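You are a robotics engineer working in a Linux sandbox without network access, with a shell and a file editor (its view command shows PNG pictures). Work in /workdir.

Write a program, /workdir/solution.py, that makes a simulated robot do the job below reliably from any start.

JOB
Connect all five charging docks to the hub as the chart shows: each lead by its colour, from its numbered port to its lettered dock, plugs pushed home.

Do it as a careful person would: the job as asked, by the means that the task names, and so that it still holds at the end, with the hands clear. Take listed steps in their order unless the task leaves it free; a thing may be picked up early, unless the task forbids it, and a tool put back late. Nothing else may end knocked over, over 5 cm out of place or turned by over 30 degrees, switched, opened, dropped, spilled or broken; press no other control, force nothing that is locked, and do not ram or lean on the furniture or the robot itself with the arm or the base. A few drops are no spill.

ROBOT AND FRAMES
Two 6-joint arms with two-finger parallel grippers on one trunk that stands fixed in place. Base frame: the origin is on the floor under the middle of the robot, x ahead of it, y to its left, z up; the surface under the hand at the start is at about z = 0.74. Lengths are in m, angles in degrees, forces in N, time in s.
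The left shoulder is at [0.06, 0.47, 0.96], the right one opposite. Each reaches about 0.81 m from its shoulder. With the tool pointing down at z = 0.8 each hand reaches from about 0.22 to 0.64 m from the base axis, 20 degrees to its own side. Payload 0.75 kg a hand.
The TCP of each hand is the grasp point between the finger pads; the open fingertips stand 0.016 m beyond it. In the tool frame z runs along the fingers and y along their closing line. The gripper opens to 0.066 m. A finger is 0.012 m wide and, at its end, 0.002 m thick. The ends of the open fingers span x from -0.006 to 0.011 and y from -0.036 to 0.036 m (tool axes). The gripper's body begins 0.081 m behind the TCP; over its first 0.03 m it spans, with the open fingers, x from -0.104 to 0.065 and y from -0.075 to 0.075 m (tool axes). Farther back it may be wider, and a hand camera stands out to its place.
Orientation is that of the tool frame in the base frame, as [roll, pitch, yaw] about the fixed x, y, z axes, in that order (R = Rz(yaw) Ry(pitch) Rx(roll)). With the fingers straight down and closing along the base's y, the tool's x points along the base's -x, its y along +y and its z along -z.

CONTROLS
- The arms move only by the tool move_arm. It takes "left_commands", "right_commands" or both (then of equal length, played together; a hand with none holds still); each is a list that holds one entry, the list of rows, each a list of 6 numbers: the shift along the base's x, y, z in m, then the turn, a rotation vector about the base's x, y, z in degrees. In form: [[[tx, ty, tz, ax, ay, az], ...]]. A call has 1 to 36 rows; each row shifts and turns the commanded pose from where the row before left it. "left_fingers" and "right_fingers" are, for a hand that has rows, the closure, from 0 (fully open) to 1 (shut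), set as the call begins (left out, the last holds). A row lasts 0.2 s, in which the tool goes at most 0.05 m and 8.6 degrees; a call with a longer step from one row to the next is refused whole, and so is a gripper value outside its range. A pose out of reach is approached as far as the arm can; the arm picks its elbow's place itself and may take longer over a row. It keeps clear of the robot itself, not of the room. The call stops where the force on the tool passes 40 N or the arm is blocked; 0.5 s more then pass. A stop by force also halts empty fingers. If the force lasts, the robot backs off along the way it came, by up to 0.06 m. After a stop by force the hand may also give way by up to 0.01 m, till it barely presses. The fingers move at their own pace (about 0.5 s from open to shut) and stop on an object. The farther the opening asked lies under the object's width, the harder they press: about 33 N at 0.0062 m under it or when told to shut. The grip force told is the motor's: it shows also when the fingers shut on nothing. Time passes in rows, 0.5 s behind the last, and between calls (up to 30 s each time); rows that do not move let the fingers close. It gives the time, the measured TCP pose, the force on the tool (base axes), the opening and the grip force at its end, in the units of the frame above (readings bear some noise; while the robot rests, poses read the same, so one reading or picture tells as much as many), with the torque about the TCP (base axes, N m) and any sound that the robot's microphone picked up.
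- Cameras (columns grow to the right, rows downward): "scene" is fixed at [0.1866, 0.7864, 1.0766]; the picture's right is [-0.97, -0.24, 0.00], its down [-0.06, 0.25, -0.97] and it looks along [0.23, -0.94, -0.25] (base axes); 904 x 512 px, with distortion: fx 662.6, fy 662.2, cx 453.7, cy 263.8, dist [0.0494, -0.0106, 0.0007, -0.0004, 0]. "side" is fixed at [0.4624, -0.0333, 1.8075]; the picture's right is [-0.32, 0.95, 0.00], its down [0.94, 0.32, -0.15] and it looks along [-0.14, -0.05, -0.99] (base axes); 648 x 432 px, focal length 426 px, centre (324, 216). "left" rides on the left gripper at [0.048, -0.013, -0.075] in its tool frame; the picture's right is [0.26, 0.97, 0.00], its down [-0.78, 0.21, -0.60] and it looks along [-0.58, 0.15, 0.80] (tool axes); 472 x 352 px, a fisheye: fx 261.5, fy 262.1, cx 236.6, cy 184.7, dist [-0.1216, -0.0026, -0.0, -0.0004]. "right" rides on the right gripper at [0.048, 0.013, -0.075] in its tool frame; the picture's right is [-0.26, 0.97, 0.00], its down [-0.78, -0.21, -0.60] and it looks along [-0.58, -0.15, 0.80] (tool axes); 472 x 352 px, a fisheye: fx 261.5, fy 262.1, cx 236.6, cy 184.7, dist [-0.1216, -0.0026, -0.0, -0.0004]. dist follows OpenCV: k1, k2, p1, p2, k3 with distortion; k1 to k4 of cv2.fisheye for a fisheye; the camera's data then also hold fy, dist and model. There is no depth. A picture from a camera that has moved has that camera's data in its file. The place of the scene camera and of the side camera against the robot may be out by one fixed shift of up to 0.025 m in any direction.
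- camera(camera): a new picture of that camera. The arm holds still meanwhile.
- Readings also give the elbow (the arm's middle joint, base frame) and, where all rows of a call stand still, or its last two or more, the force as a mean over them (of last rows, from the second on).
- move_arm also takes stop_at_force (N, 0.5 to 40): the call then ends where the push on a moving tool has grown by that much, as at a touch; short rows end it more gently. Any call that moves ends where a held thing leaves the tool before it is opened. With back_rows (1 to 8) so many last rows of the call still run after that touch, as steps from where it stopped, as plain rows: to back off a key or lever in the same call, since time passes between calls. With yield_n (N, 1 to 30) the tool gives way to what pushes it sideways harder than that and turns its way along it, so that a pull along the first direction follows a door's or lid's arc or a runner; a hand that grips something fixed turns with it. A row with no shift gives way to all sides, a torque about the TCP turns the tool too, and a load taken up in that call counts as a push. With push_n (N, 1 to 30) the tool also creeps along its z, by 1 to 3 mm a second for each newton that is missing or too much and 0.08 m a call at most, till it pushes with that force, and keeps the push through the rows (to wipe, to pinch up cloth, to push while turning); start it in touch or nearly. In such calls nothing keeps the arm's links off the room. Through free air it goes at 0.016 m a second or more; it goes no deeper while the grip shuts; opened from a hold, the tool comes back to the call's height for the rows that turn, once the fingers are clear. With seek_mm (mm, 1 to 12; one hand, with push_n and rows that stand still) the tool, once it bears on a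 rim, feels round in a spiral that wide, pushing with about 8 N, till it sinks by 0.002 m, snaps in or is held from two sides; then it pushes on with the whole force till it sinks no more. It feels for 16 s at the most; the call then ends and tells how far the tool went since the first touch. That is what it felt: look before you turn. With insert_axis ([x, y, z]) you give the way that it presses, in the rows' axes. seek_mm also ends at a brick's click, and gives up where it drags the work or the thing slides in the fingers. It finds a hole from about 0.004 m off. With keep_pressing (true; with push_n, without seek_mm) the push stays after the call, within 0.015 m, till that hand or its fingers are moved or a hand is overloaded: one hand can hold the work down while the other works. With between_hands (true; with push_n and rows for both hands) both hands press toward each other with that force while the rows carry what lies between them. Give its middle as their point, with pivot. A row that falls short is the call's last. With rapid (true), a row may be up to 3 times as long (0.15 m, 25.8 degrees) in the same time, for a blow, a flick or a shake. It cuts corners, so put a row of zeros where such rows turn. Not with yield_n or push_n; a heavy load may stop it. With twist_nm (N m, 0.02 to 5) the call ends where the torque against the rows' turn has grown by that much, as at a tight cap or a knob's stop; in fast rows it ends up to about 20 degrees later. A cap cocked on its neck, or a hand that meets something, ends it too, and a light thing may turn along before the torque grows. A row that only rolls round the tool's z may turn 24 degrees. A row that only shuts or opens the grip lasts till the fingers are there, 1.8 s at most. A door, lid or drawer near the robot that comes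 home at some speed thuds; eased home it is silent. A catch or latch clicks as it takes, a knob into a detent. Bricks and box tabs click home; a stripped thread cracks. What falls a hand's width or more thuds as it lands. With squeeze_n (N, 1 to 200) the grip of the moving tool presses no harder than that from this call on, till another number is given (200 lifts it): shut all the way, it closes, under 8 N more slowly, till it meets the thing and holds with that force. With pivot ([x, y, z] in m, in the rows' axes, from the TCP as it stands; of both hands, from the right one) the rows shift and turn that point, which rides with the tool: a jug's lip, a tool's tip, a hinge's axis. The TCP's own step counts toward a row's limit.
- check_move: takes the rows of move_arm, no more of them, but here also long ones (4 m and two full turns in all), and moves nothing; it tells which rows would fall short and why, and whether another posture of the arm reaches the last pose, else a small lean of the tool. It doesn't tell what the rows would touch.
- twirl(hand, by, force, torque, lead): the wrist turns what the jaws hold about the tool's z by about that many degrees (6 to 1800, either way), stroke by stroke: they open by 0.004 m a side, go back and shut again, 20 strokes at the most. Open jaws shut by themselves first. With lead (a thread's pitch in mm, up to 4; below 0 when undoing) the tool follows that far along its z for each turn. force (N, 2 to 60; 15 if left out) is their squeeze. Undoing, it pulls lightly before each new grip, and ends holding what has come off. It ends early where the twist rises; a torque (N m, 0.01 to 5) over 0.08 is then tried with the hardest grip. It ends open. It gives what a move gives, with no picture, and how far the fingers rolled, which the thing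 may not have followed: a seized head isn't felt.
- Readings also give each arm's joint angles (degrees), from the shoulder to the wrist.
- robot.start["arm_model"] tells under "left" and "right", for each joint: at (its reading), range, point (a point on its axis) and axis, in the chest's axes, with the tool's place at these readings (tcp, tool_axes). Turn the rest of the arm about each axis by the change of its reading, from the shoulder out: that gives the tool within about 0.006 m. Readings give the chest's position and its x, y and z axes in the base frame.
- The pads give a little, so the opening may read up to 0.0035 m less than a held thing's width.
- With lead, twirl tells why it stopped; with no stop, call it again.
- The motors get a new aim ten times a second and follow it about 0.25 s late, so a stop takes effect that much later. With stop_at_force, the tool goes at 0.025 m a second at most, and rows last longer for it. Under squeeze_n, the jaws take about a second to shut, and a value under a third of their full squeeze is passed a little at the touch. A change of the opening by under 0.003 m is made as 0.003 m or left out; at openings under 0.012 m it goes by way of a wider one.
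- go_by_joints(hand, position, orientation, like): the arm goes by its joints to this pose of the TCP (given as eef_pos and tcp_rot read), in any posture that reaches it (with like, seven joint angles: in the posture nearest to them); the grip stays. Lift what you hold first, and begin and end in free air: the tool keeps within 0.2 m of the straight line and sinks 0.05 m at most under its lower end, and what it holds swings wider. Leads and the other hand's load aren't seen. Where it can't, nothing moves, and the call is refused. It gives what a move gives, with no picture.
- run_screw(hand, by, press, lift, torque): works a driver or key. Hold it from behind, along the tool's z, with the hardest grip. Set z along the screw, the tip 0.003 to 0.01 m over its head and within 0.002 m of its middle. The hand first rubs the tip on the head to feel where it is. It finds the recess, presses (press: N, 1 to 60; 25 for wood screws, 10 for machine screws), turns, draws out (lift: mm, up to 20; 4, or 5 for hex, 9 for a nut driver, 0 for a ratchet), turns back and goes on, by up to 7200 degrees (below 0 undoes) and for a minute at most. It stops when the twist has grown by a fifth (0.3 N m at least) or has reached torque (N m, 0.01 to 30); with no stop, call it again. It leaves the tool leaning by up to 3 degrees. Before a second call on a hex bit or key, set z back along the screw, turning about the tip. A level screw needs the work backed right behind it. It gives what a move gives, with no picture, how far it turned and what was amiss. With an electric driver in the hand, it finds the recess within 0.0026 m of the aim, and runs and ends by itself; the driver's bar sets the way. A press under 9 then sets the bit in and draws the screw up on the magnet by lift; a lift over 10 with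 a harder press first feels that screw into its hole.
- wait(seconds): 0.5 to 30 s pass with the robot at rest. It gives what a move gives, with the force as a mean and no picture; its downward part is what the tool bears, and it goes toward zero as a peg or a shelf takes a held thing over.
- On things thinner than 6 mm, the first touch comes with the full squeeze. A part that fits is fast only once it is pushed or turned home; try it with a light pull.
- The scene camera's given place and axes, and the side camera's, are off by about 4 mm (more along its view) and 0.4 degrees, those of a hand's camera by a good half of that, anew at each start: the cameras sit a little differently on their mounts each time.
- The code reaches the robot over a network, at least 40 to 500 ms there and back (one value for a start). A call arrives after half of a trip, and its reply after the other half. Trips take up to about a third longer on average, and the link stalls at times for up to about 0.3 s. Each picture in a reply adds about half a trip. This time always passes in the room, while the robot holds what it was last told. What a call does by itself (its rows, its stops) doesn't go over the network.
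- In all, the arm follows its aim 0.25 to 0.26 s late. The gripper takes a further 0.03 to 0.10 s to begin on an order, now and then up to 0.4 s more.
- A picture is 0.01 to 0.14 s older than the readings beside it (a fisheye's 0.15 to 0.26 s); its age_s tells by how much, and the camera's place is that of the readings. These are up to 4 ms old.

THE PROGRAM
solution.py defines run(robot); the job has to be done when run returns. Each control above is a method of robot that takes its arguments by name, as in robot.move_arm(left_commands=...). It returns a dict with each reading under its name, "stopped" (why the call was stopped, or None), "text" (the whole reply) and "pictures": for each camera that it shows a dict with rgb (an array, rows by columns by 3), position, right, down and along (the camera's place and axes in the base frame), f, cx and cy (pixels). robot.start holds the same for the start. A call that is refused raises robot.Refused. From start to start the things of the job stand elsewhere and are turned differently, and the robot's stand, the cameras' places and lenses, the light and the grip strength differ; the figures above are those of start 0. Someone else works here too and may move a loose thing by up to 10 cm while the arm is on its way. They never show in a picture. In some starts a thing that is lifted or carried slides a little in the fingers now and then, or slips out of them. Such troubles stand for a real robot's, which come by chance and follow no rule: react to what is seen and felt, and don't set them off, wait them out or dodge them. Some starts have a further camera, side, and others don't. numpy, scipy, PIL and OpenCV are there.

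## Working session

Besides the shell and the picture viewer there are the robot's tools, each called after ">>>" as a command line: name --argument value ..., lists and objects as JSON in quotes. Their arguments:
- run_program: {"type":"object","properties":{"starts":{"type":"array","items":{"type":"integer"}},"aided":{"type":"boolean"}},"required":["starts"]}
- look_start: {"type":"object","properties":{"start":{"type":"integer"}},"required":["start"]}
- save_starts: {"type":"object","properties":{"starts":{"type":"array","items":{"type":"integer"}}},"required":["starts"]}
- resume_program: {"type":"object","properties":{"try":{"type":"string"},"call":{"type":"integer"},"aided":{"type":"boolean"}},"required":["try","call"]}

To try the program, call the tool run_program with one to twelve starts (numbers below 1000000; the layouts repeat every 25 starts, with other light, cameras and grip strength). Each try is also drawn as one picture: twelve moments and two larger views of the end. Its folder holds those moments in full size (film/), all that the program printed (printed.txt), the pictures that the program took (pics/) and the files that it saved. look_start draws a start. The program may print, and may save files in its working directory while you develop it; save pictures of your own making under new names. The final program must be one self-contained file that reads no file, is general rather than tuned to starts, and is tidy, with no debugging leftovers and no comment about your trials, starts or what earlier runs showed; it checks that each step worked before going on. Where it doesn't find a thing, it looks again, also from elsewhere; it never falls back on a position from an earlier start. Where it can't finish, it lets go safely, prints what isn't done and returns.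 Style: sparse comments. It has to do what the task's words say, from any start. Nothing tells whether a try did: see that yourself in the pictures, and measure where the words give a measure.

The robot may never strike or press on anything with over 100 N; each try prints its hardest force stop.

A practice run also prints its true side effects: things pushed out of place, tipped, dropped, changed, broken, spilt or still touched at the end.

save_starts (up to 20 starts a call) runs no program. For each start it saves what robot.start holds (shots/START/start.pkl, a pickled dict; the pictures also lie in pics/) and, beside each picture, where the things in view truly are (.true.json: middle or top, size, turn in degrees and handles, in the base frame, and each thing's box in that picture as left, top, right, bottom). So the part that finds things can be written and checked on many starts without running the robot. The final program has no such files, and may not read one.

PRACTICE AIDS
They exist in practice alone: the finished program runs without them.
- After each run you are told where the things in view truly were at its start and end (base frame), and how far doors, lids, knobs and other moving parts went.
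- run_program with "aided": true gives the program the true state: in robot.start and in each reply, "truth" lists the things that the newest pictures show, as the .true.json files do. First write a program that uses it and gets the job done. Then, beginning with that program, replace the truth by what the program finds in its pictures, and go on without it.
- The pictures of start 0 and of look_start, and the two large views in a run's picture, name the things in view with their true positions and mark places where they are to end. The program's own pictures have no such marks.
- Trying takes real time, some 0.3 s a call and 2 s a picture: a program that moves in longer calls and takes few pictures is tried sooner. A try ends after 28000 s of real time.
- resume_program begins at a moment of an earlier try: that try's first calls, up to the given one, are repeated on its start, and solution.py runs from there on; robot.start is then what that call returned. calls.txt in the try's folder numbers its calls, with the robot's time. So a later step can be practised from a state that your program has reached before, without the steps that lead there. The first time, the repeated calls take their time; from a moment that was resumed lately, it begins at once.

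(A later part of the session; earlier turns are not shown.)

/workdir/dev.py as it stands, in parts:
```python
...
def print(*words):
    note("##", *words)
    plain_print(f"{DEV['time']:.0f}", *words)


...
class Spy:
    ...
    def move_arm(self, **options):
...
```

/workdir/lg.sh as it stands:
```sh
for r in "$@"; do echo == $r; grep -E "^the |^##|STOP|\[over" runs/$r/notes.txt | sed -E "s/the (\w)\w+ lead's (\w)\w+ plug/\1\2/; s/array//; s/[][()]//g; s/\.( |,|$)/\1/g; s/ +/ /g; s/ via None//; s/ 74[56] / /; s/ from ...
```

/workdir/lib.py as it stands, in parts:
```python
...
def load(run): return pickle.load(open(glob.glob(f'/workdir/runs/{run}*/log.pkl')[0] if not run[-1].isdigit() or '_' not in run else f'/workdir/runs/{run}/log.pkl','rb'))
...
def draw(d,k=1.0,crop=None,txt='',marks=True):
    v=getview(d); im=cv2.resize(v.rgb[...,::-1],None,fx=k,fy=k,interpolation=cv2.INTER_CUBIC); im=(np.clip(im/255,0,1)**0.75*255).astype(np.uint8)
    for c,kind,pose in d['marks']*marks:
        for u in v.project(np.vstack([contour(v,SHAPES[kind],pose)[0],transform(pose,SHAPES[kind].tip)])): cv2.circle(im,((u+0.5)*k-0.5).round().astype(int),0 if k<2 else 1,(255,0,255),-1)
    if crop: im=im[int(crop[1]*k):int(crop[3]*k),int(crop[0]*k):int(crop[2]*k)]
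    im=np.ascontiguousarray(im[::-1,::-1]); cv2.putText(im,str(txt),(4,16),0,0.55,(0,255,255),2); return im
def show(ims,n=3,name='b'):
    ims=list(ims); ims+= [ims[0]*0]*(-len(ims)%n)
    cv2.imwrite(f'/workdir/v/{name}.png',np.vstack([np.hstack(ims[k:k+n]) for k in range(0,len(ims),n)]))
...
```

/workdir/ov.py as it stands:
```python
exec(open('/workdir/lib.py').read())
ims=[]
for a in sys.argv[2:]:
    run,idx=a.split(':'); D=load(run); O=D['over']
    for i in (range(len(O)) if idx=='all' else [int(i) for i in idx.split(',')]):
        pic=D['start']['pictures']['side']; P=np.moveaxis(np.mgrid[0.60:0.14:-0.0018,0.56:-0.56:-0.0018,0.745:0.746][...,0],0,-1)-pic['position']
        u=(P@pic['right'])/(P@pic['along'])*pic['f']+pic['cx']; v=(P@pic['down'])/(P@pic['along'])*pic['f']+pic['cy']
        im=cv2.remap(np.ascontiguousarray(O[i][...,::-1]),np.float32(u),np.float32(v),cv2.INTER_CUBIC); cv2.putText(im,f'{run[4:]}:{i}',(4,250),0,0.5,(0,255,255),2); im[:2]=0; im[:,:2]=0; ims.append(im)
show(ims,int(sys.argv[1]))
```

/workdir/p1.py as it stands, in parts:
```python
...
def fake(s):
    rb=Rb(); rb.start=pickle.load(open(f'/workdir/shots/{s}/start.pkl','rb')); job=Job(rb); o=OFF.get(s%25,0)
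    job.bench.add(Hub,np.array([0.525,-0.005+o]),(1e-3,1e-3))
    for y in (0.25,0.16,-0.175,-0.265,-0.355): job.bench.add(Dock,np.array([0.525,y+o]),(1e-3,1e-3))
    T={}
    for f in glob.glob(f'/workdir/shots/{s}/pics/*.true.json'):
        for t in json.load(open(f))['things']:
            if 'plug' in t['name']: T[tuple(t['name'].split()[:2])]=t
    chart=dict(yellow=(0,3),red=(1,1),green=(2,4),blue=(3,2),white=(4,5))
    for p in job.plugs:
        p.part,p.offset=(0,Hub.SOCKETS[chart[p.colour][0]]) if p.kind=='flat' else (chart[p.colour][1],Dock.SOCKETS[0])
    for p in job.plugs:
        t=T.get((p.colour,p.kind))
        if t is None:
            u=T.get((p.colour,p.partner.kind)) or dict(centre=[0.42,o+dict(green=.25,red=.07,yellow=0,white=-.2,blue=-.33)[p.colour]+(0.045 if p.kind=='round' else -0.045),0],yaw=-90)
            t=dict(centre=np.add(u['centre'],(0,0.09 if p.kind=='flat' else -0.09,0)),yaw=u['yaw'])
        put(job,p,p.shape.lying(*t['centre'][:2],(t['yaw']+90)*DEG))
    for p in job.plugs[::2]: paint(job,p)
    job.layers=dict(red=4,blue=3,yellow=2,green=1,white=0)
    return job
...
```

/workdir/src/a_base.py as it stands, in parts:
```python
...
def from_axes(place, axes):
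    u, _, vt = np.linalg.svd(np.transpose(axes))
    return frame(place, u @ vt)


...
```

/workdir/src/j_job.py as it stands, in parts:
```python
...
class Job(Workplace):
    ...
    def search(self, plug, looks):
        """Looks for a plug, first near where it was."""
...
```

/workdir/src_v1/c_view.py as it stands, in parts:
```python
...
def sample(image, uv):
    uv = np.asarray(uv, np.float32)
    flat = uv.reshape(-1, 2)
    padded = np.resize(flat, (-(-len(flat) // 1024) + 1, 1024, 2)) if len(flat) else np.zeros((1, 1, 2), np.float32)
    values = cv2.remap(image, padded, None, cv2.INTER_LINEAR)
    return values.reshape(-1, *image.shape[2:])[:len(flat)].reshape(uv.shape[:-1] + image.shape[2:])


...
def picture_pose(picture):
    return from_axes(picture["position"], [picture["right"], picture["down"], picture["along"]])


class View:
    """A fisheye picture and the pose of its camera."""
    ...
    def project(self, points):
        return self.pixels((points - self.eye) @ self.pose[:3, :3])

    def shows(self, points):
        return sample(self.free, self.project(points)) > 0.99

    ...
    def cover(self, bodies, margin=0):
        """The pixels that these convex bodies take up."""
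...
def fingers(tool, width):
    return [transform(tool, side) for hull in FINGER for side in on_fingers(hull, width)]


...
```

```bash
cd /workdir; ls runs/015_start12; head -5 runs/015_start12/calls.txt | cut -c1-300; grep -n "STOP" runs/015_start12/notes.txt | cut -c1-260; grep -rhoE "[^.]*commanded pose is now[^.]*\." runs/*/printed.txt | sort | uniq -c | head
```

```text
calls.txt
film
film.png
log.pkl
notes.txt
pics
printed.txt
solution.py
1 3.1 s move_arm
2 3.4 s camera
3 7.1 s move_arm
4 7.4 s camera
5 11.4 s move_arm
281:      STOP 354 left stopped in row 3 (left hand): the force on the tool passed its limit at 43 N (the readings are from after the stop); the commanded pose is now the measured one [517.3 349.2 787. ] [20.7, 28.3, 0.0, 116.2, -74.9, 14.7, 92.5] [-2.5, 0.0, 
283:      STOP 355 left stopped in row 3 (left hand): the force on the tool passed its limit at 40 N (the readings are from after the stop); the commanded pose is now the measured one [517.4 348.9 786.6] [20.9, 28.4, 0.0, 116.1, -75.3, 14.9, 92.7] [-2.8, 0.9, 
285:      STOP 356 left stopped in row 3 (left hand): the force on the tool passed its limit at 40 N (the readings are from after the stop); the commanded pose is now the measured one [517.6 348.5 785.8] [21.0, 28.6, 0.0, 116.2, -76.5, 15.0, 93.6] [-1.4, 0.0, 
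303:      STOP 384 left stopped in row 6 (left hand): the force on the tool passed its limit at 45 N (the readings are from after the stop); the commanded pose is now the measured one [535.  273.3 839.1] [37.4, 57.0, 0.0, 52.8, -41.7, 95.9, 95.8] [-4.5, -2.1, 
542:      STOP 673 left stopped in row 3 (left hand): the force on the tool passed its limit at 41 N (the readings are from after the stop); the commanded pose is now the measured one [518.  260.4 786.5] [30.9, 33.1, 0.0, 103.5, -42.1, 24.3, 64.9] [-3.6, 2.4, 
555:      STOP 687 left stopped in row 3 (left hand): the force on the tool passed its limit at 40 N (the readings are from after the stop); the commanded pose is now the measured one [518.1 260.3 786.6] [31.5, 33.0, 0.0, 104.6, -48.7, 23.7, 71.8] [-5.9, 2.4, 
558:      STOP 689 left stopped in row 3 (left hand): the force on the tool passed its limit at 41 N (the readings are from after the stop); the commanded pose is now the measured one [518.1 260.3 786.9] [31.6, 33.0, 0.0, 104.6, -49.2, 23.7, 72.4] [-4.4, 2.4, 
571:      STOP 703 left stopped in row 3 (left hand): the force on the tool passed its limit at 40 N (the readings are from after the stop); the commanded pose is now the measured one [517.9 260.4 786.9] [31.1, 33.0, 0.0, 104.0, -44.6, 23.9, 67.2] [-5.3, 1.9, 
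585:      STOP 718 left stopped in row 3 (left hand): the force on the tool passed its limit at 40 N (the readings are from after the stop); the commanded pose is now the measured one [517.8 260.4 787.4] [31.1, 33.0, 0.0, 103.6, -43.3, 24.6, 66.4] [-3.7, 1.8, 
611:      STOP 747 left stopped in row 3 (left hand): the force on the tool passed its limit at 40 N (the readings are from after the stop); the commanded pose is now the measured one [517.9 260.4 786.3] [30.9, 33.1, 0.0, 103.7, -42.5, 24.1, 64.8] [-4.0, 1.7, 
614:      STOP 749 left stopped in row 3 (left hand): the force on the tool passed its limit at 40 N (the readings are from after the stop); the commanded pose is now the measured one [517.9 260.5 786.3] [30.8, 33.1, 0.0, 103.6, -42.1, 24.1, 64.3] [-3.3, 2.1, 
      1 ] stopped in row 5 (right hand): the arm was blocked; the commanded pose is now the measured one ['stops so far: 3, the hardest at 40 N', 'stopped in row 5 (right hand): the arm was blocked; the commanded pose is now the measured one'] [([0.
      1 ] stopped in row 5 (right hand): the force on the tool passed its limit at 40 N (the readings are from after the stop); the commanded pose is now the measured one ['stops so far: 2, the hardest at 40 N', 'stopped in row 5 (right hand): the force on the tool passed its limit at 40 N (the readings are from after the stop); the commanded pose is now the measured one'] [([0.
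      1 ] stopped in row 6 (right hand): the arm was blocked; the commanded pose is now the measured one ['stops so far: 1', 'stopped in row 6 (right hand): the arm was blocked; the commanded pose is now the measured one'] [([0.
      1 ] stopped in row 6 (right hand): the force on the tool passed its limit at 40 N (the readings are from after the stop); the commanded pose is now the measured one ['stops so far: 4, the hardest at 40 N', 'stopped in row 6 (right hand): the force on the tool passed its limit at 40 N (the readings are from after the stop); the commanded pose is now the measured one'] [([0.
```

```bash
cd /workdir; python3 ov.py 2 015_start5:0,2,4,6,8,12 015_start9:0,3,6,9; bash lg.sh 015_start5 015_start9 | cut -c1-70 | head -70
```

```text
== 015_start5

yf 1 R28 431 -2 16 via 320.9, 70 , 24 @0
rr A L22 424 51 11 via 440.9, 110 , 0 @1
yf 1 L28 324 70 36
## another lead lies by yf
yf 1 L28 325 74 52 @2
bf 4 R22 381 -219 -20 via 280.9, 0 , 27
## another lead lies by bf
bf 4 R0 381 -218 -21 via 280.9, -300 , 42 @3
wf 5 R8 450 -139 0 via 360.9, -220 , 40
## wf is not where it was
wf 5 R8 403 -153 15 via 320.9, -200 , 42 @4
yr C R22 456 -88 -8 @5
wf 5 R34 329 -193 7 @6
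wr E R15 441 -228 3 @7
rf 2 L34 410 140 8 @8
gr D L8 466 256 -24 via 440.9, 290 , -11 @9
rr A L15 448 109 57 @10
br B R34 347 -301 -12 via 295.9, -50 , 6
## br is not where it was
bf 4 R34 330 -312 -69 @11
br B R40 354 -295 -56 via 320.9, 160 , 47
## br does not show close by
br B R40 354 -287 -91 via 320.9, 160 , 47
## br does not show close by
br B R40 354 -287 -91 via 320.9, 160 , 47
## br does not show close by
br B R40 354 -287 -91 via 320.9, 160 , 47
## br does not show close by
br B R40 355 -288 -88 via 320.9, 160 , 47 @12
br B L22 327 147 56 @13
gr D L8 437 288 -5 via 320.9, 120 , -47 @14
gf 3 L15 508 336 -24 via 320.9, 190 , 0 @15
gf 3 L40 319 190 -8 @16
gr D L46 314 127 -16 via 295.9, -180 , -55
## gr is not where it was
gr D R34 333 108 100 STOP476 STOP482 STOP499 STOP500 STOP501 STOP502 S
## the Rarm was stopped:  40 N
gr D R34 322 109 40 STOP564 STOP565 STOP567 STOP568
## the Rarm was stopped:  40 N
gr D L46 324 103 -9 via 295.9, -180 , -55 @17
gr D R22 314 -160 -20 STOP617 STOP618 STOP621
## the Rarm was stopped:  40 N
gr D R22 316 -159 -17 STOP648 STOP649 STOP650 STOP651 STOP652 STOP653 
## gr does not go into its socket
gr D R22 318 -159 -16 STOP754 STOP755 STOP756 STOP757 STOP758 STOP759 
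## gr does not go into its socket
## not done: gr is not home
## calls 841 time 1282.8 cpu 91.3

== 015_start9

rf 2 R22 464 -66 -16 via 399.4, 10 , 0 @0
rr A R22 440 -151 -19 via 279.4, -30 , -37 @1
yf 1 R34 458 -108 -5
## yf is not where it was
yf 1 R34 439 -103 -17 @2
wf 5 R0 432 -244 -8 via 299.4, -260 , 29 @3
yr C R15 431 -192 -16 @4
wf 5 R8 301 -261 28 @5
bf 4 R0 393 -409 29 via 319.4, -470 , 48 @6
wr E R8 418 -332 -8 @7
rf 2 R22 401 12 0
## another lead lies by rf
rf 2 R28 394 13 35 @8
rr A R22 344 -38 51 via 319.4, 120 , 46 @9
gf 3 L22 421 148 32 via 439.4, 190 , 0 @10
gr D L15 482 78 41 via 319.4, 180 , -51 @11
rr A L22 327 101 71
```

View /workdir/v/b.png

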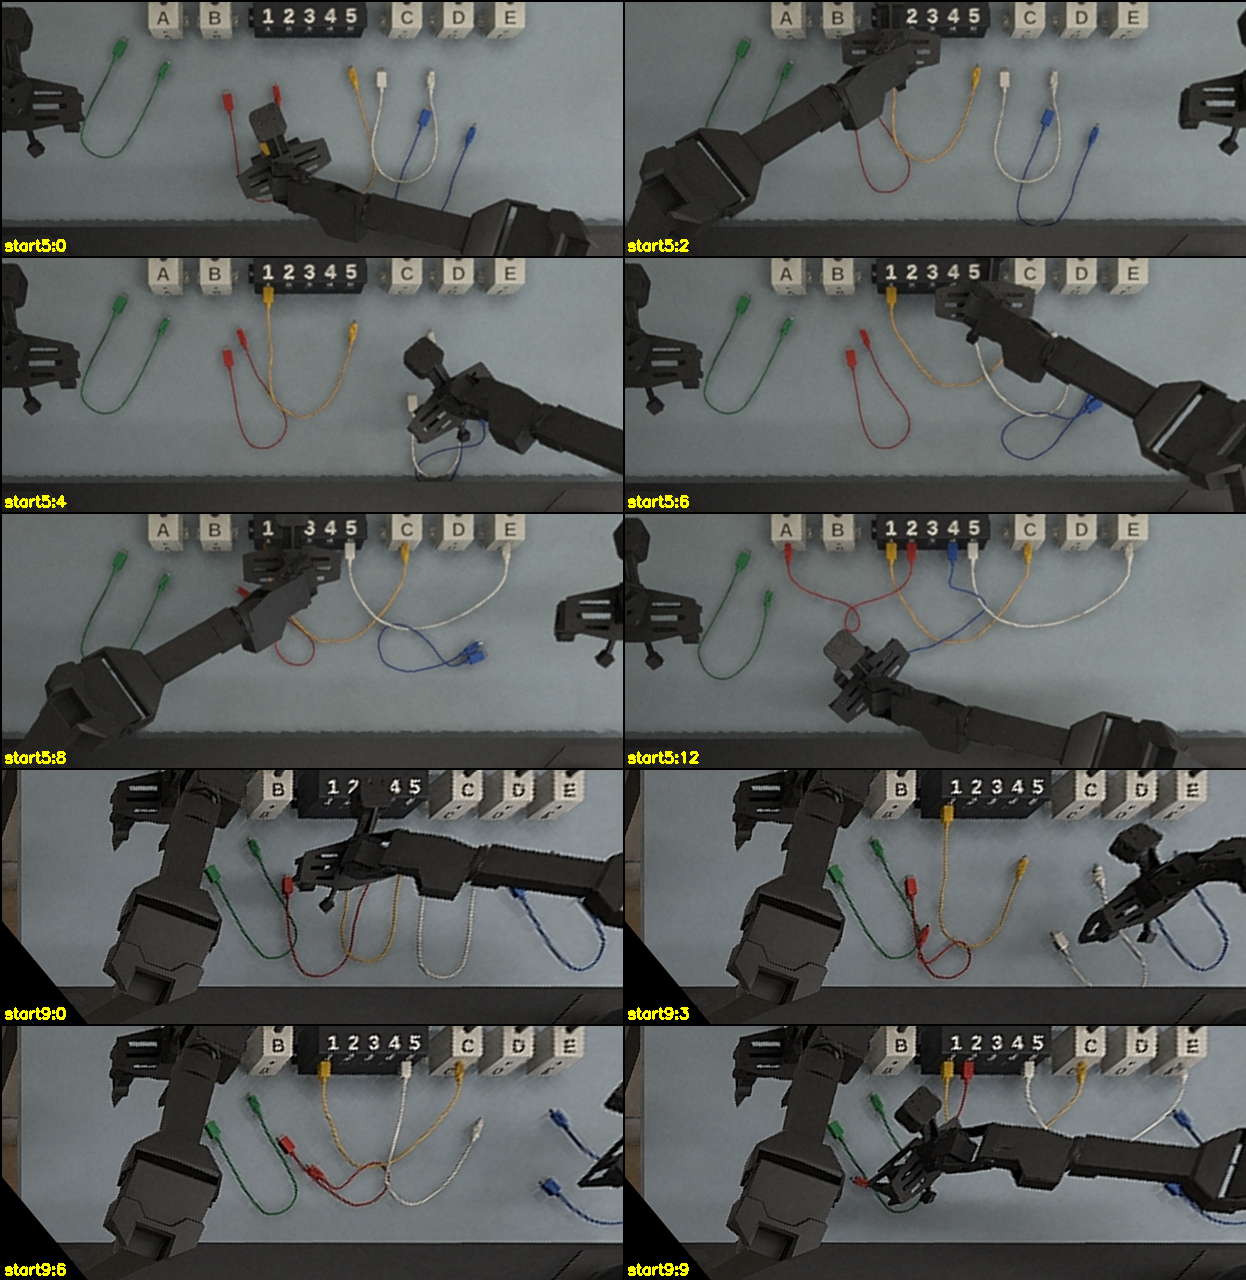

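```bash
cd /workdir; cp solution.py v/sol015.py; cat > solution.py <<'EOF'
import numpy as np
def run(robot):
    seen=set(robot.start["text"].splitlines())
    def go(rows,name):
        r=robot.move_arm(left_commands=[rows])
        extra=[l for l in r["text"].splitlines() if not l.startswith(("left_","right_","time","chest")) and l not in seen]
        print(name,r["time"],r["stopped"],r["left_eef_pos"],r["left_tcp_rot"],r["left_joint angles"],extra)
    go([[0,0.03,-0.01,0,0,0]]*8,"side")
    go([[0.04,0,0,0,0,0]]*14,"far")
    go([[-0.04,0,0,0,0,0]]*8,"back8")
    go([[0,0,0,0,0,8]]*24,"yaw+")
    go([[0,0,0,0,0,-8]]*24,"yaw-")
    go([[0,0,0,0,0,-8]]*24,"yaw--")
    go([[0,0,0,0,0,8]]*24,"yaw++")
    go([[0,0,0,0,0,-6]]*5,"face")
    go([[0,0,0,-4,-7,0]]*12,"pitch")
    go([[0,0,0,4,7,0]]*12,"unpitch")
EOF
```

```text
(no output)
```

>>> run_program --starts '[0]' --aided true

```text
start 0: the program ran to its end; ended at 35 s after 10 calls; force stops 0; side effects: none; picture: runs/016_start0/film.png
truly, at the start (base frame, m): red lead middle [0.288, 0.118, 0.742]; red flat plug middle [0.413, 0.122, 0.745], turned -109.0 degrees; red round plug middle [0.383, 0.037, 0.746], turned -109.0 degrees; blue lead middle [0.261, -0.404, 0.742]; blue flat plug middle [0.369, -0.341, 0.745], turned -81.0 degrees; blue round plug middle [0.384, -0.43, 0.746], turned -81.0 degrees; yellow lead middle [0.306, -0.061, 0.742]; yellow flat plug middle [0.43, -0.044, 0.745], turned -103.0 degrees; yellow round plug middle [0.409, -0.132, 0.746], turned -104.0 degrees; green lead middle [0.273, 0.232, 0.742]; green flat plug middle [0.386, 0.288, 0.745], turned -85.0 degrees; green round plug middle [0.394, 0.198, 0.746], turned -85.0 degrees; white lead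 middle [0.285, -0.197, 0.742]; white flat plug middle [0.41, -0.184, 0.745], turned -105.0 degrees; white round plug middle [0.387, -0.271, 0.746], turned -105.0 degrees; docked battery middle [0.572, -0.225, 0.805], turned -90.0 degrees
truly, at the end (base frame, m): red lead middle [0.288, 0.118, 0.742]; red flat plug middle [0.413, 0.122, 0.745], turned -109.0 degrees; red round plug middle [0.383, 0.037, 0.746], turned -109.0 degrees; blue lead middle [0.261, -0.404, 0.742]; blue flat plug middle [0.369, -0.341, 0.745], turned -81.0 degrees; blue round plug middle [0.384, -0.43, 0.746], turned -81.0 degrees; yellow lead middle [0.306, -0.061, 0.742]; yellow flat plug middle [0.43, -0.044, 0.745], turned -103.0 degrees; yellow round plug middle [0.409, -0.132, 0.746], turned -104.0 degrees; green lead middle [0.273, 0.232, 0.742]; green flat plug middle [0.386, 0.288, 0.745], turned -85.0 degrees; green round plug middle [0.394, 0.198, 0.746], turned -85.0 degrees; white lead middle [0.285, -0.197, 0.742]; white flat plug middle [0.41, -0.184, 0.745], turned -105.0 degrees; white round plug middle [0.387, -0.271, 0.746], turned -105.0 degrees; docked battery middle [0.572, 0.2, 0.805], turned -90.0 degrees
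side 2.2 None [0.2848, 0.2766, 0.9715] [179.4, -0.7, 179.9] [40.7, -8.4, 0.0, 116.7, 0.1, 72.7, 40.5] ["left joints allow a turn about the tool's z of: [210.0, -130.0]"]
far 4.8 None [0.5905, 0.2764, 0.9634] [179.6, -1.3, 179.8] [20.0, 55.6, 0.0, 18.4, 0.1, 107.4, 19.8] ['left hand out of reach, approached as far as the arm can: row 8 (row 8: the arm is stretched; short by 0.014 m and 0.0 degrees)', "left joints allow a turn about the tool's z of: [190.0, -150.0]"]
back8 7.3 None [0.2767, 0.2808, 0.9677] [179.4, -0.7, 179.7] [41.1, -9.9, 0.0, 119.0, 0.0, 71.7, 40.8] ["left joints allow a turn about the tool's z of: [210.0, -130.0]"]
yaw+ 11.5 None [0.2719, 0.2809, 0.9689] [179.9, 1.2, -46.5] [41.8, -10.5, 0.0, 119.3, 0.0, 72.3, 175.3] ['left hand out of reach, approached as far as the arm can: row 18 (row 18: joint 6 at its end (1 is at the shoulder); short by 0.001 m and 8.0 degrees)', "left joints allow a turn about the tool's z of: [350.0, 0.0]"]
yaw- 17.0 None [0.2733, 0.2807, 0.9688] [179.9, -0.8, 122.2] [41.8, -10.5, 0.0, 119.4, -0.3, 71.9, -15.9] ["left joints allow a turn about the tool's z of: [150.0, -190.0]"]
yaw-- 21.9 None [0.271, 0.2811, 0.9692] [-179.8, 1.3, -36.6] [41.9, -10.5, 0.0, 119.4, -0.1, 72.4, -174.7] ['left hand out of reach, approached as far as the arm can: row 21 (row 21: joint 6 at its end (1 is at the shoulder); short by 0.002 m and 8.0 degrees)', "left joints allow a turn about the tool's z of: [0.0, -350.0]"]
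yaw++ 27.3 None [0.2712, 0.2788, 0.9688] [-179.9, -0.8, 153.9] [42.0, -10.5, 0.0, 119.4, 0.3, 71.9, 15.7] ["left joints allow a turn about the tool's z of: [190.0, -160.0]"]
face 29.0 None [0.2706, 0.2799, 0.9689] [-179.5, -1.0, 124.8] [42.0, -10.5, 0.0, 119.4, 0.3, 72.2, -13.4] ["left joints allow a turn about the tool's z of: [160.0, -190.0]"]
pitch 32.1 None [0.2739, 0.2789, 0.9724] [76.8, 63.1, 48.4] [65.8, 6.2, 0.0, 172.0, -144.1, 94.4, 152.6] ["left joints allow a turn about the tool's z of: [320.0, -20.0]"]
unpitch 35.2 None [0.2685, 0.2801, 0.9688] [-179.7, -0.8, 124.3] [42.3, -11.0, 0.0, 119.9, 0.1, 72.0, -13.5] ["left joints allow a turn about the tool's z of: [160.0, -190.0]"]
```

```bash
cd /workdir; cp v/sol015.py solution.py; grep -B2 "^crossing" runs/01[45]_*/notes.txt | grep -E "crossing" ; python3 - <<'EOF'
exec(open('/workdir/lib.py').read())
s=pickle.load(open('/workdir/shots/0/start.pkl','rb')); print(s['arm_model']['left']['range'])
ims=[]
for f in sorted(glob.glob('/workdir/runs/015*/notes.txt')):
    run=f.split('/')[-2]; D=load(run); last=None
    for l in open(f):
        m=re.search(r'\[view (\d+)',l)
        if m: last=int(m[1])
        if l.startswith('crossing'):
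            ims.append(draw(D['views'][last],0.85,txt=f'{run[9:]} v{last} {l[9:-1]}'))
show(ims,3)
EOF
```

```text
runs/015_start10/notes.txt:crossing yellow red -21
runs/015_start12/notes.txt:crossing yellow red -16
runs/015_start24/notes.txt:crossing white blue -28
runs/015_start24/notes.txt:crossing red green -14
runs/015_start3/notes.txt:crossing yellow red -31
runs/015_start5/notes.txt:crossing white blue -25
runs/015_start9/notes.txt:crossing yellow red 22
[[-175.0, 175.0], [-104.0, 70.0], [0.0, 0.0], [2.0, 178.0], [-175.0, 175.0], [-105.0, 126.0], [-175.0, 175.0]]
```

View /workdir/v/b.png

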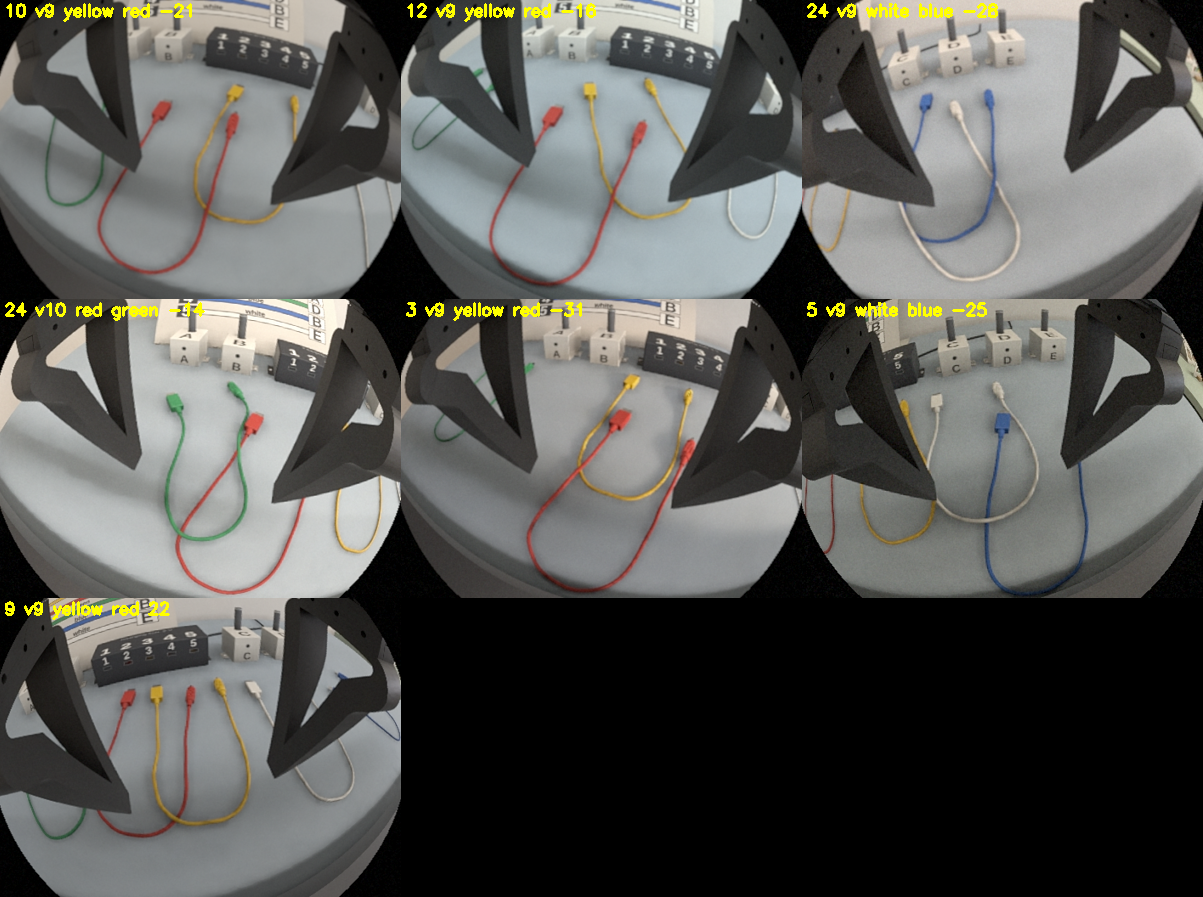

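```bash
cd /workdir; python3 - <<'EOF'
exec(open('/workdir/lib.py').read())
ims=[]
for s in (1,4,5,8,9,11,17,18,24,6,13,14,15,16,19,21,22,23):
    st=pickle.load(open(f'/workdir/shots/{s}/start.pkl','rb')); P=np.moveaxis(np.mgrid[0.58:0.16:-0.0022,0.46:-0.46:-0.0022,0.745:0.746][...,0],0,-1)
    im=np.zeros(P.shape,np.uint8); best=np.zeros(P.shape[:2])
    for k in ('left','right'):
        pic=st['pictures'][k]; v=View(pic,picture_pose(pic)); tool=from_axes(st[k+'_eef_pos'],Rotation.from_euler('xyz',st[k+'_tcp_rot'],degrees=True).as_matrix().T)
        v.free[v.cover(fingers(tool,0.066),6)]=0; w=v.shows(P)/np.linalg.norm(P-v.eye,axis=-1); m=w>best; im[m]=sample(v.rgb,v.project(P))[m][:,::-1]; best=np.maximum(w,best)
    if 'side' in st['pictures']:
        pic=st['pictures']['side']; Q=P-pic['position']; u=(Q@pic['right'])/(Q@pic['along'])*pic['f']+pic['cx']; vv=(Q@pic['down'])/(Q@pic['along'])*pic['f']+pic['cy']
        i2=cv2.remap(np.ascontiguousarray(pic['rgb'][...,::-1]),np.float32(u),np.float32(vv),cv2.INTER_CUBIC); im[best==0]=i2[best==0]
    cv2.putText(im,str(s),(4,20),0,0.6,(0,255,255),2); im[:2]=0; im[:,:2]=0; ims.append(im)
show(ims,3)
EOF
```

```text
(no output)
```

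View /workdir/v/b.png

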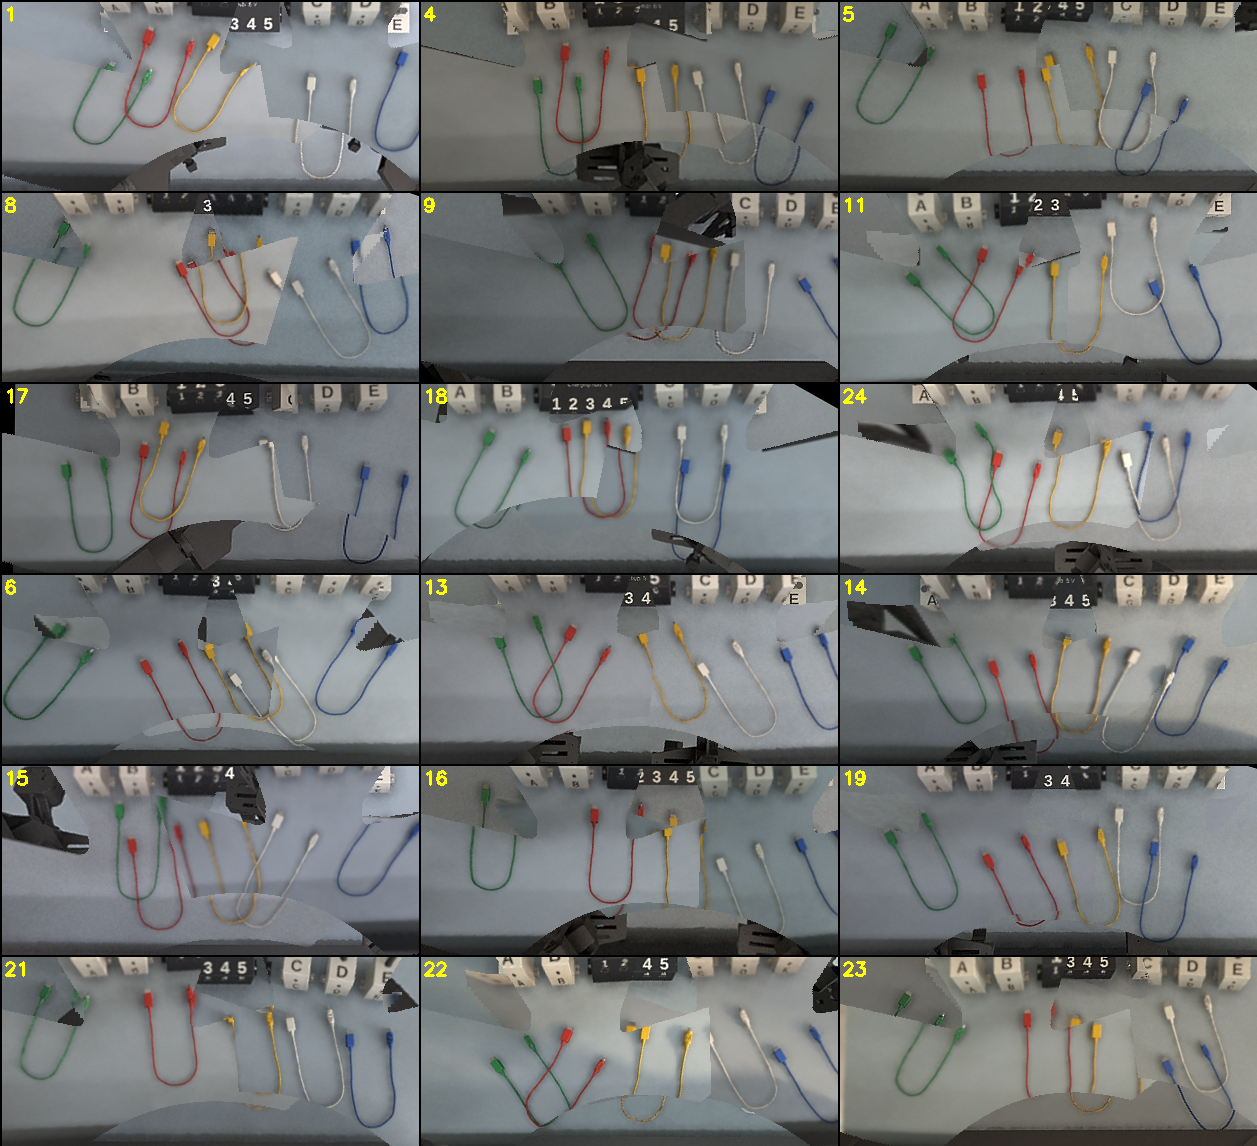

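```bash
cd /workdir; python3 ins2.py 015 x f; python3 ins2.py 015 f | awk '{print}' | head -24; grep -A14 "white lead's round plug E right 8" runs/015_start2/notes.txt | head -5; grep -A30 "white lead's round plug E right 8" runs/015_start2/notes.txt | grep push
```

```text
f1l28 1 [-6.  3.  1.] [-10.  -1.  -1.] [-15.   0.  -5.]
f1r34 1 [-5. -0.  3.] [-11.   3.   1.] [-18.  -2.  -2.]
f2l28 3 [-6.  1.  3.] [-10.  -1.  -1.] [-19.   2.  -1.]
f2l34 2 [-7.  2.  2.] [-10.  -2.   2.] [-15.  -1.  -1.]
f2l8 1 [-9.  4.  1.] [-12.  -0.  -2.] [-20.   2.  -2.]
f2r28 1 [-3.  2.  5.] [-14.  -1.  -0.] [-18.  -0.  -3.]
f3l15 1 [-6.  3.  2.] [-14.   1.  -2.] [-19.   1.  -2.]
f3l34 1 [-4.  0.  1.] [-8. -7. -1.] [-18.   1.  -0.]
f3l40 2 [-6.  2.  2.] [-11.  -1.   0.] [-18.   5.  -1.]
f3r22 1 [-7. -1.  0.] [-14.  -1.  -1.] [-15.   0.  -2.]
f4l28 1 [-6.  2.  1.] [-14.   3.   1.] [-20.   2.  -0.]
f4r34 2 [-4.  1.  2.] [-10.   2.  -2.] [-18.  -1.  -1.]
f4r8 1 [-11.  -3.   3.] [-11.  -0.  -1.] [-16.   1.  -0.]
f5l40 1 [-10.   5.   4.] [-10.  -2.  -0.] [-20.   4.   0.]
f5r15 1 [-8. -4.  2.] [-12.  -1.   1.] [-22.  -4.  -1.]
f5r22 2 [-6. -2.  2.] [-13.   0.  -1.] [-17.   0.  -4.]
f5r34 1 [-7. -1.  5.] [-13.  -2.   0.] [-20.  -3.  -0.]
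f5r8 2 [-6. -0.  4.] [-7.  3. -0.] [-20.  -2.  -2.]
rAl15 2 [-4. -1.  0.] [-14.   0.  -2.] [-17.  -0.  -4.]
rAl22 4 [-6.  0.  1.] [-12.   0.  -3.] [-15.  -1.  -4.]
rAl8 3 [-7.  1.  1.] [-11.  -1.  -2.] [-18.  -0.  -3.]
rBl22 3 [-6.  1.  1.] [-13.   1.  -2.] [-16.  -1.  -3.]
rBl28 1 [-9.  5.  3.] [-12.  -0.  -0.] [-20.   3.  -1.]
rCr15 1 [-5. -0.  1.] [-14.  -0.  -3.] [-17.  -0.  -6.]
rCr22 6 [-4.  0.  1.] [-11.   1.  -2.] [-16.   0.  -4.]
rDr22 5 [-7.  3. -2.] [-15.   2.  -4.] [-21.   2.  -5.]
rDr8 3 [-4.  1.  1.] [-13.   0.  -2.] [-16.   0.  -3.]
rEr15 7 [-6.  0.  2.] [-11.   1.  -2.] [-15.   0.  -4.]
rEr22 1 [-4.  0.  0.] [-11.   2.  -3.] [-16.   0.  -3.]
rEr8 2 [-7.  1.  4.] [-11.   1.  -3.] [-18.   1.  -3.]
 9 b4r8  n=1 y+1.2 z+0.9 x -1.5 1.6 2.4 4.9 7.0*  dz 0.0 -0.1 -0.1 0.0  dy -2.4
12 r2l8  n=1 y+0.5 z-0.6 x -0.7 0.3 0.9 1.2 3.2 7.6*  dz 0.3 0.3 0.4 0.2 0.8  dy -0.7
 0 w5r8  n=1 y+1.0 z+0.8 x -2.0 1.6 1.9 2.1 6.2*  dz -0.3 -0.2 0.0 0.6  dy -1.4
 9 w5r8  n=1 y+1.6 z+0.6 x -1.1 1.9 3.4 5.9 8.1*  dz 0.4 0.1 0.5 0.2  dy -2.6
12 g3l15 n=1 y-0.8 z+0.5 x -1.0 0.4 0.7 2.5 6.8*  dz 0.0 0.0 0.4 0.3  dy 0.1
24 w5r15 n=1 y+1.1 z+1.6 x -1.0 1.4 2.5 6.5*  dz 0.1 0.0 0.5  dy -1.6
 9 g3r22 n=1 y+1.0 z+0.2 x -0.5 1.5 3.8 8.0*  dz -0.1 -0.3 -0.4  dy -1.8
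 2 w5r22 n=1 y+0.5 z+1.4 x -0.1 1.6 2.2 6.8*  dz 0.0 -0.5 0.2  dy -0.9
 3 w5r22 n=1 y+0.4 z+1.2 x -0.8 0.3 1.2 2.2 6.5*  dz 0.0 0.4 0.3 1.2  dy -0.6
10 y1l22 n=2 y-2.0 z-1.9 x -2.5 -2.8  dz 0.3  dy -0.5
12 y1l22 n=2 y-1.6 z-1.8 x -2.3 -2.3  dz -0.1  dy -0.2
12 b4l28 n=1 y-1.6 z+0.9 x -1.5 0.5 1.9 5.8*  dz -0.2 0.0 0.0  dy 0.5
10 r2l28 n=1 y-1.8 z-0.2 x -2.4 1.2 1.6 5.9*  dz 0.2 0.5 0.4  dy 1.3
 2 r2l28 n=1 y+0.5 z+0.7 x -0.4 0.7 2.4 3.9 7.5*  dz 0.0 0.1 0.1 0.0  dy -0.4
24 r2l28 n=1 y-0.7 z+0.2 x -0.0 1.8 2.7 3.3 7.5*  dz 0.0 -0.1 0.0 0.7  dy 2.1
 9 r2r28 n=1 y+0.3 z+0.8 x -0.3 1.2 2.2 2.6 6.6*  dz 0.3 0.2 0.1 0.0  dy -1.0
 2 y1l28 n=2 y-3.3 z-1.2 x -1.5 -1.2  dz -0.1  dy -0.3
 3 y1l28 n=2 y-3.3 z-1.5 x -2.2 -1.9 -1.8  dz -0.5 -0.5  dy -1.1
 5 y1l28 n=1 y-1.4 z+1.2 x -2.3 0.8 4.2 6.5*  dz -0.1 -0.1 -0.3  dy 0.6
24 b4r34 n=1 y+0.8 z+0.3 x -0.7 1.9 3.2 7.6*  dz 0.4 0.3 0.6  dy -1.5
 3 b4r34 n=1 y+0.8 z+0.3 x -0.7 1.5 2.5 7.1*  dz 0.0 -0.1 0.1  dy -1.0
 5 b4r34 n=2 y+0.9 z+0.5 x -2.1 -2.0  dz 0.1  dy 0.1
10 g3l34 n=1 y-1.9 z+0.3 x -1.6 0.9 1.5 5.8*  dz -0.1 0.0 0.3  dy 0.4
 3 r2l34 n=1 y-1.8 z+0.7 x -2.7 -2.2 1.9 6.3*  dz -0.6 -0.2 0.1  dy 0.5
the white lead's round plug E right 8 from [ 460. -294.  746.] 8 via None
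      [view 43 call 163 t 216 right fit 0.62]
  locate round score 0.76 det 5.9 share 0.89 clutter 0 [ 460.8 -295.2  746.9] -31.8 roll 0.0 moved [ 0.8 -1.2  0.9]
      [view 44 call 165 t 220 right fit 0.64]
  locate round score 0.83 det 8.6 share 0.85 clutter 0 [ 460.2 -293.6  748. ] -31.3 roll 0.0 moved [-1.8  2.4  2. ]
    push 4 [-0.7 -0.   0.5] [-5.6  0.9  1.9]  
    push 12 [0.3 0.1 0.6] [-10.9   1.6  -3.7]  
    push 17 [1.9 0.2 2.1] [-17.2   1.2  -3. ]  
    push 21 [2.4 0.3 3.2] [-23.1   0.6  -4.6]  
    push 24 [2.7 0.4 3.4] [-24.4   0.   -3.9]  
    push 27 [3.4 0.2 4. ] [-28.5  -1.1  -2.9]  
    push 30 [4.5 0.3 4.8] [-29.2   0.8  -4.2]  
    push 32 [12.2  0.2 10.4] [-24.2   2.7  -6.4]  
    push 4 [-2.9  1.9  0.2] [-6.9  0.5  6.9]  
    push 12 [-2.7  2.1 -0. ] [-11.6   1.1   3.4]  
```

```bash
cd /workdir; python3 - <<'EOF'
exec(open('/workdir/lib.py').read())
ims=[]
for f in sorted(glob.glob('/workdir/runs/015*/notes.txt')):
    run=f.split('/')[-2]; D=load(run); last=None; n=0
    for l in open(f):
        m=re.search(r'\[view (\d+)',l)
        if m: last=int(m[1])
        if ('close by' in l or 'not where' in l) and n<4:
            n+=1; w=l.split(); ims.append(draw(D['views'][last],0.66,txt=f'{run[9:]} v{last} {w[2]} {w[4]} {w[-2]}'))
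show(ims[:16],4)
EOF
```

```text
(no output)
```

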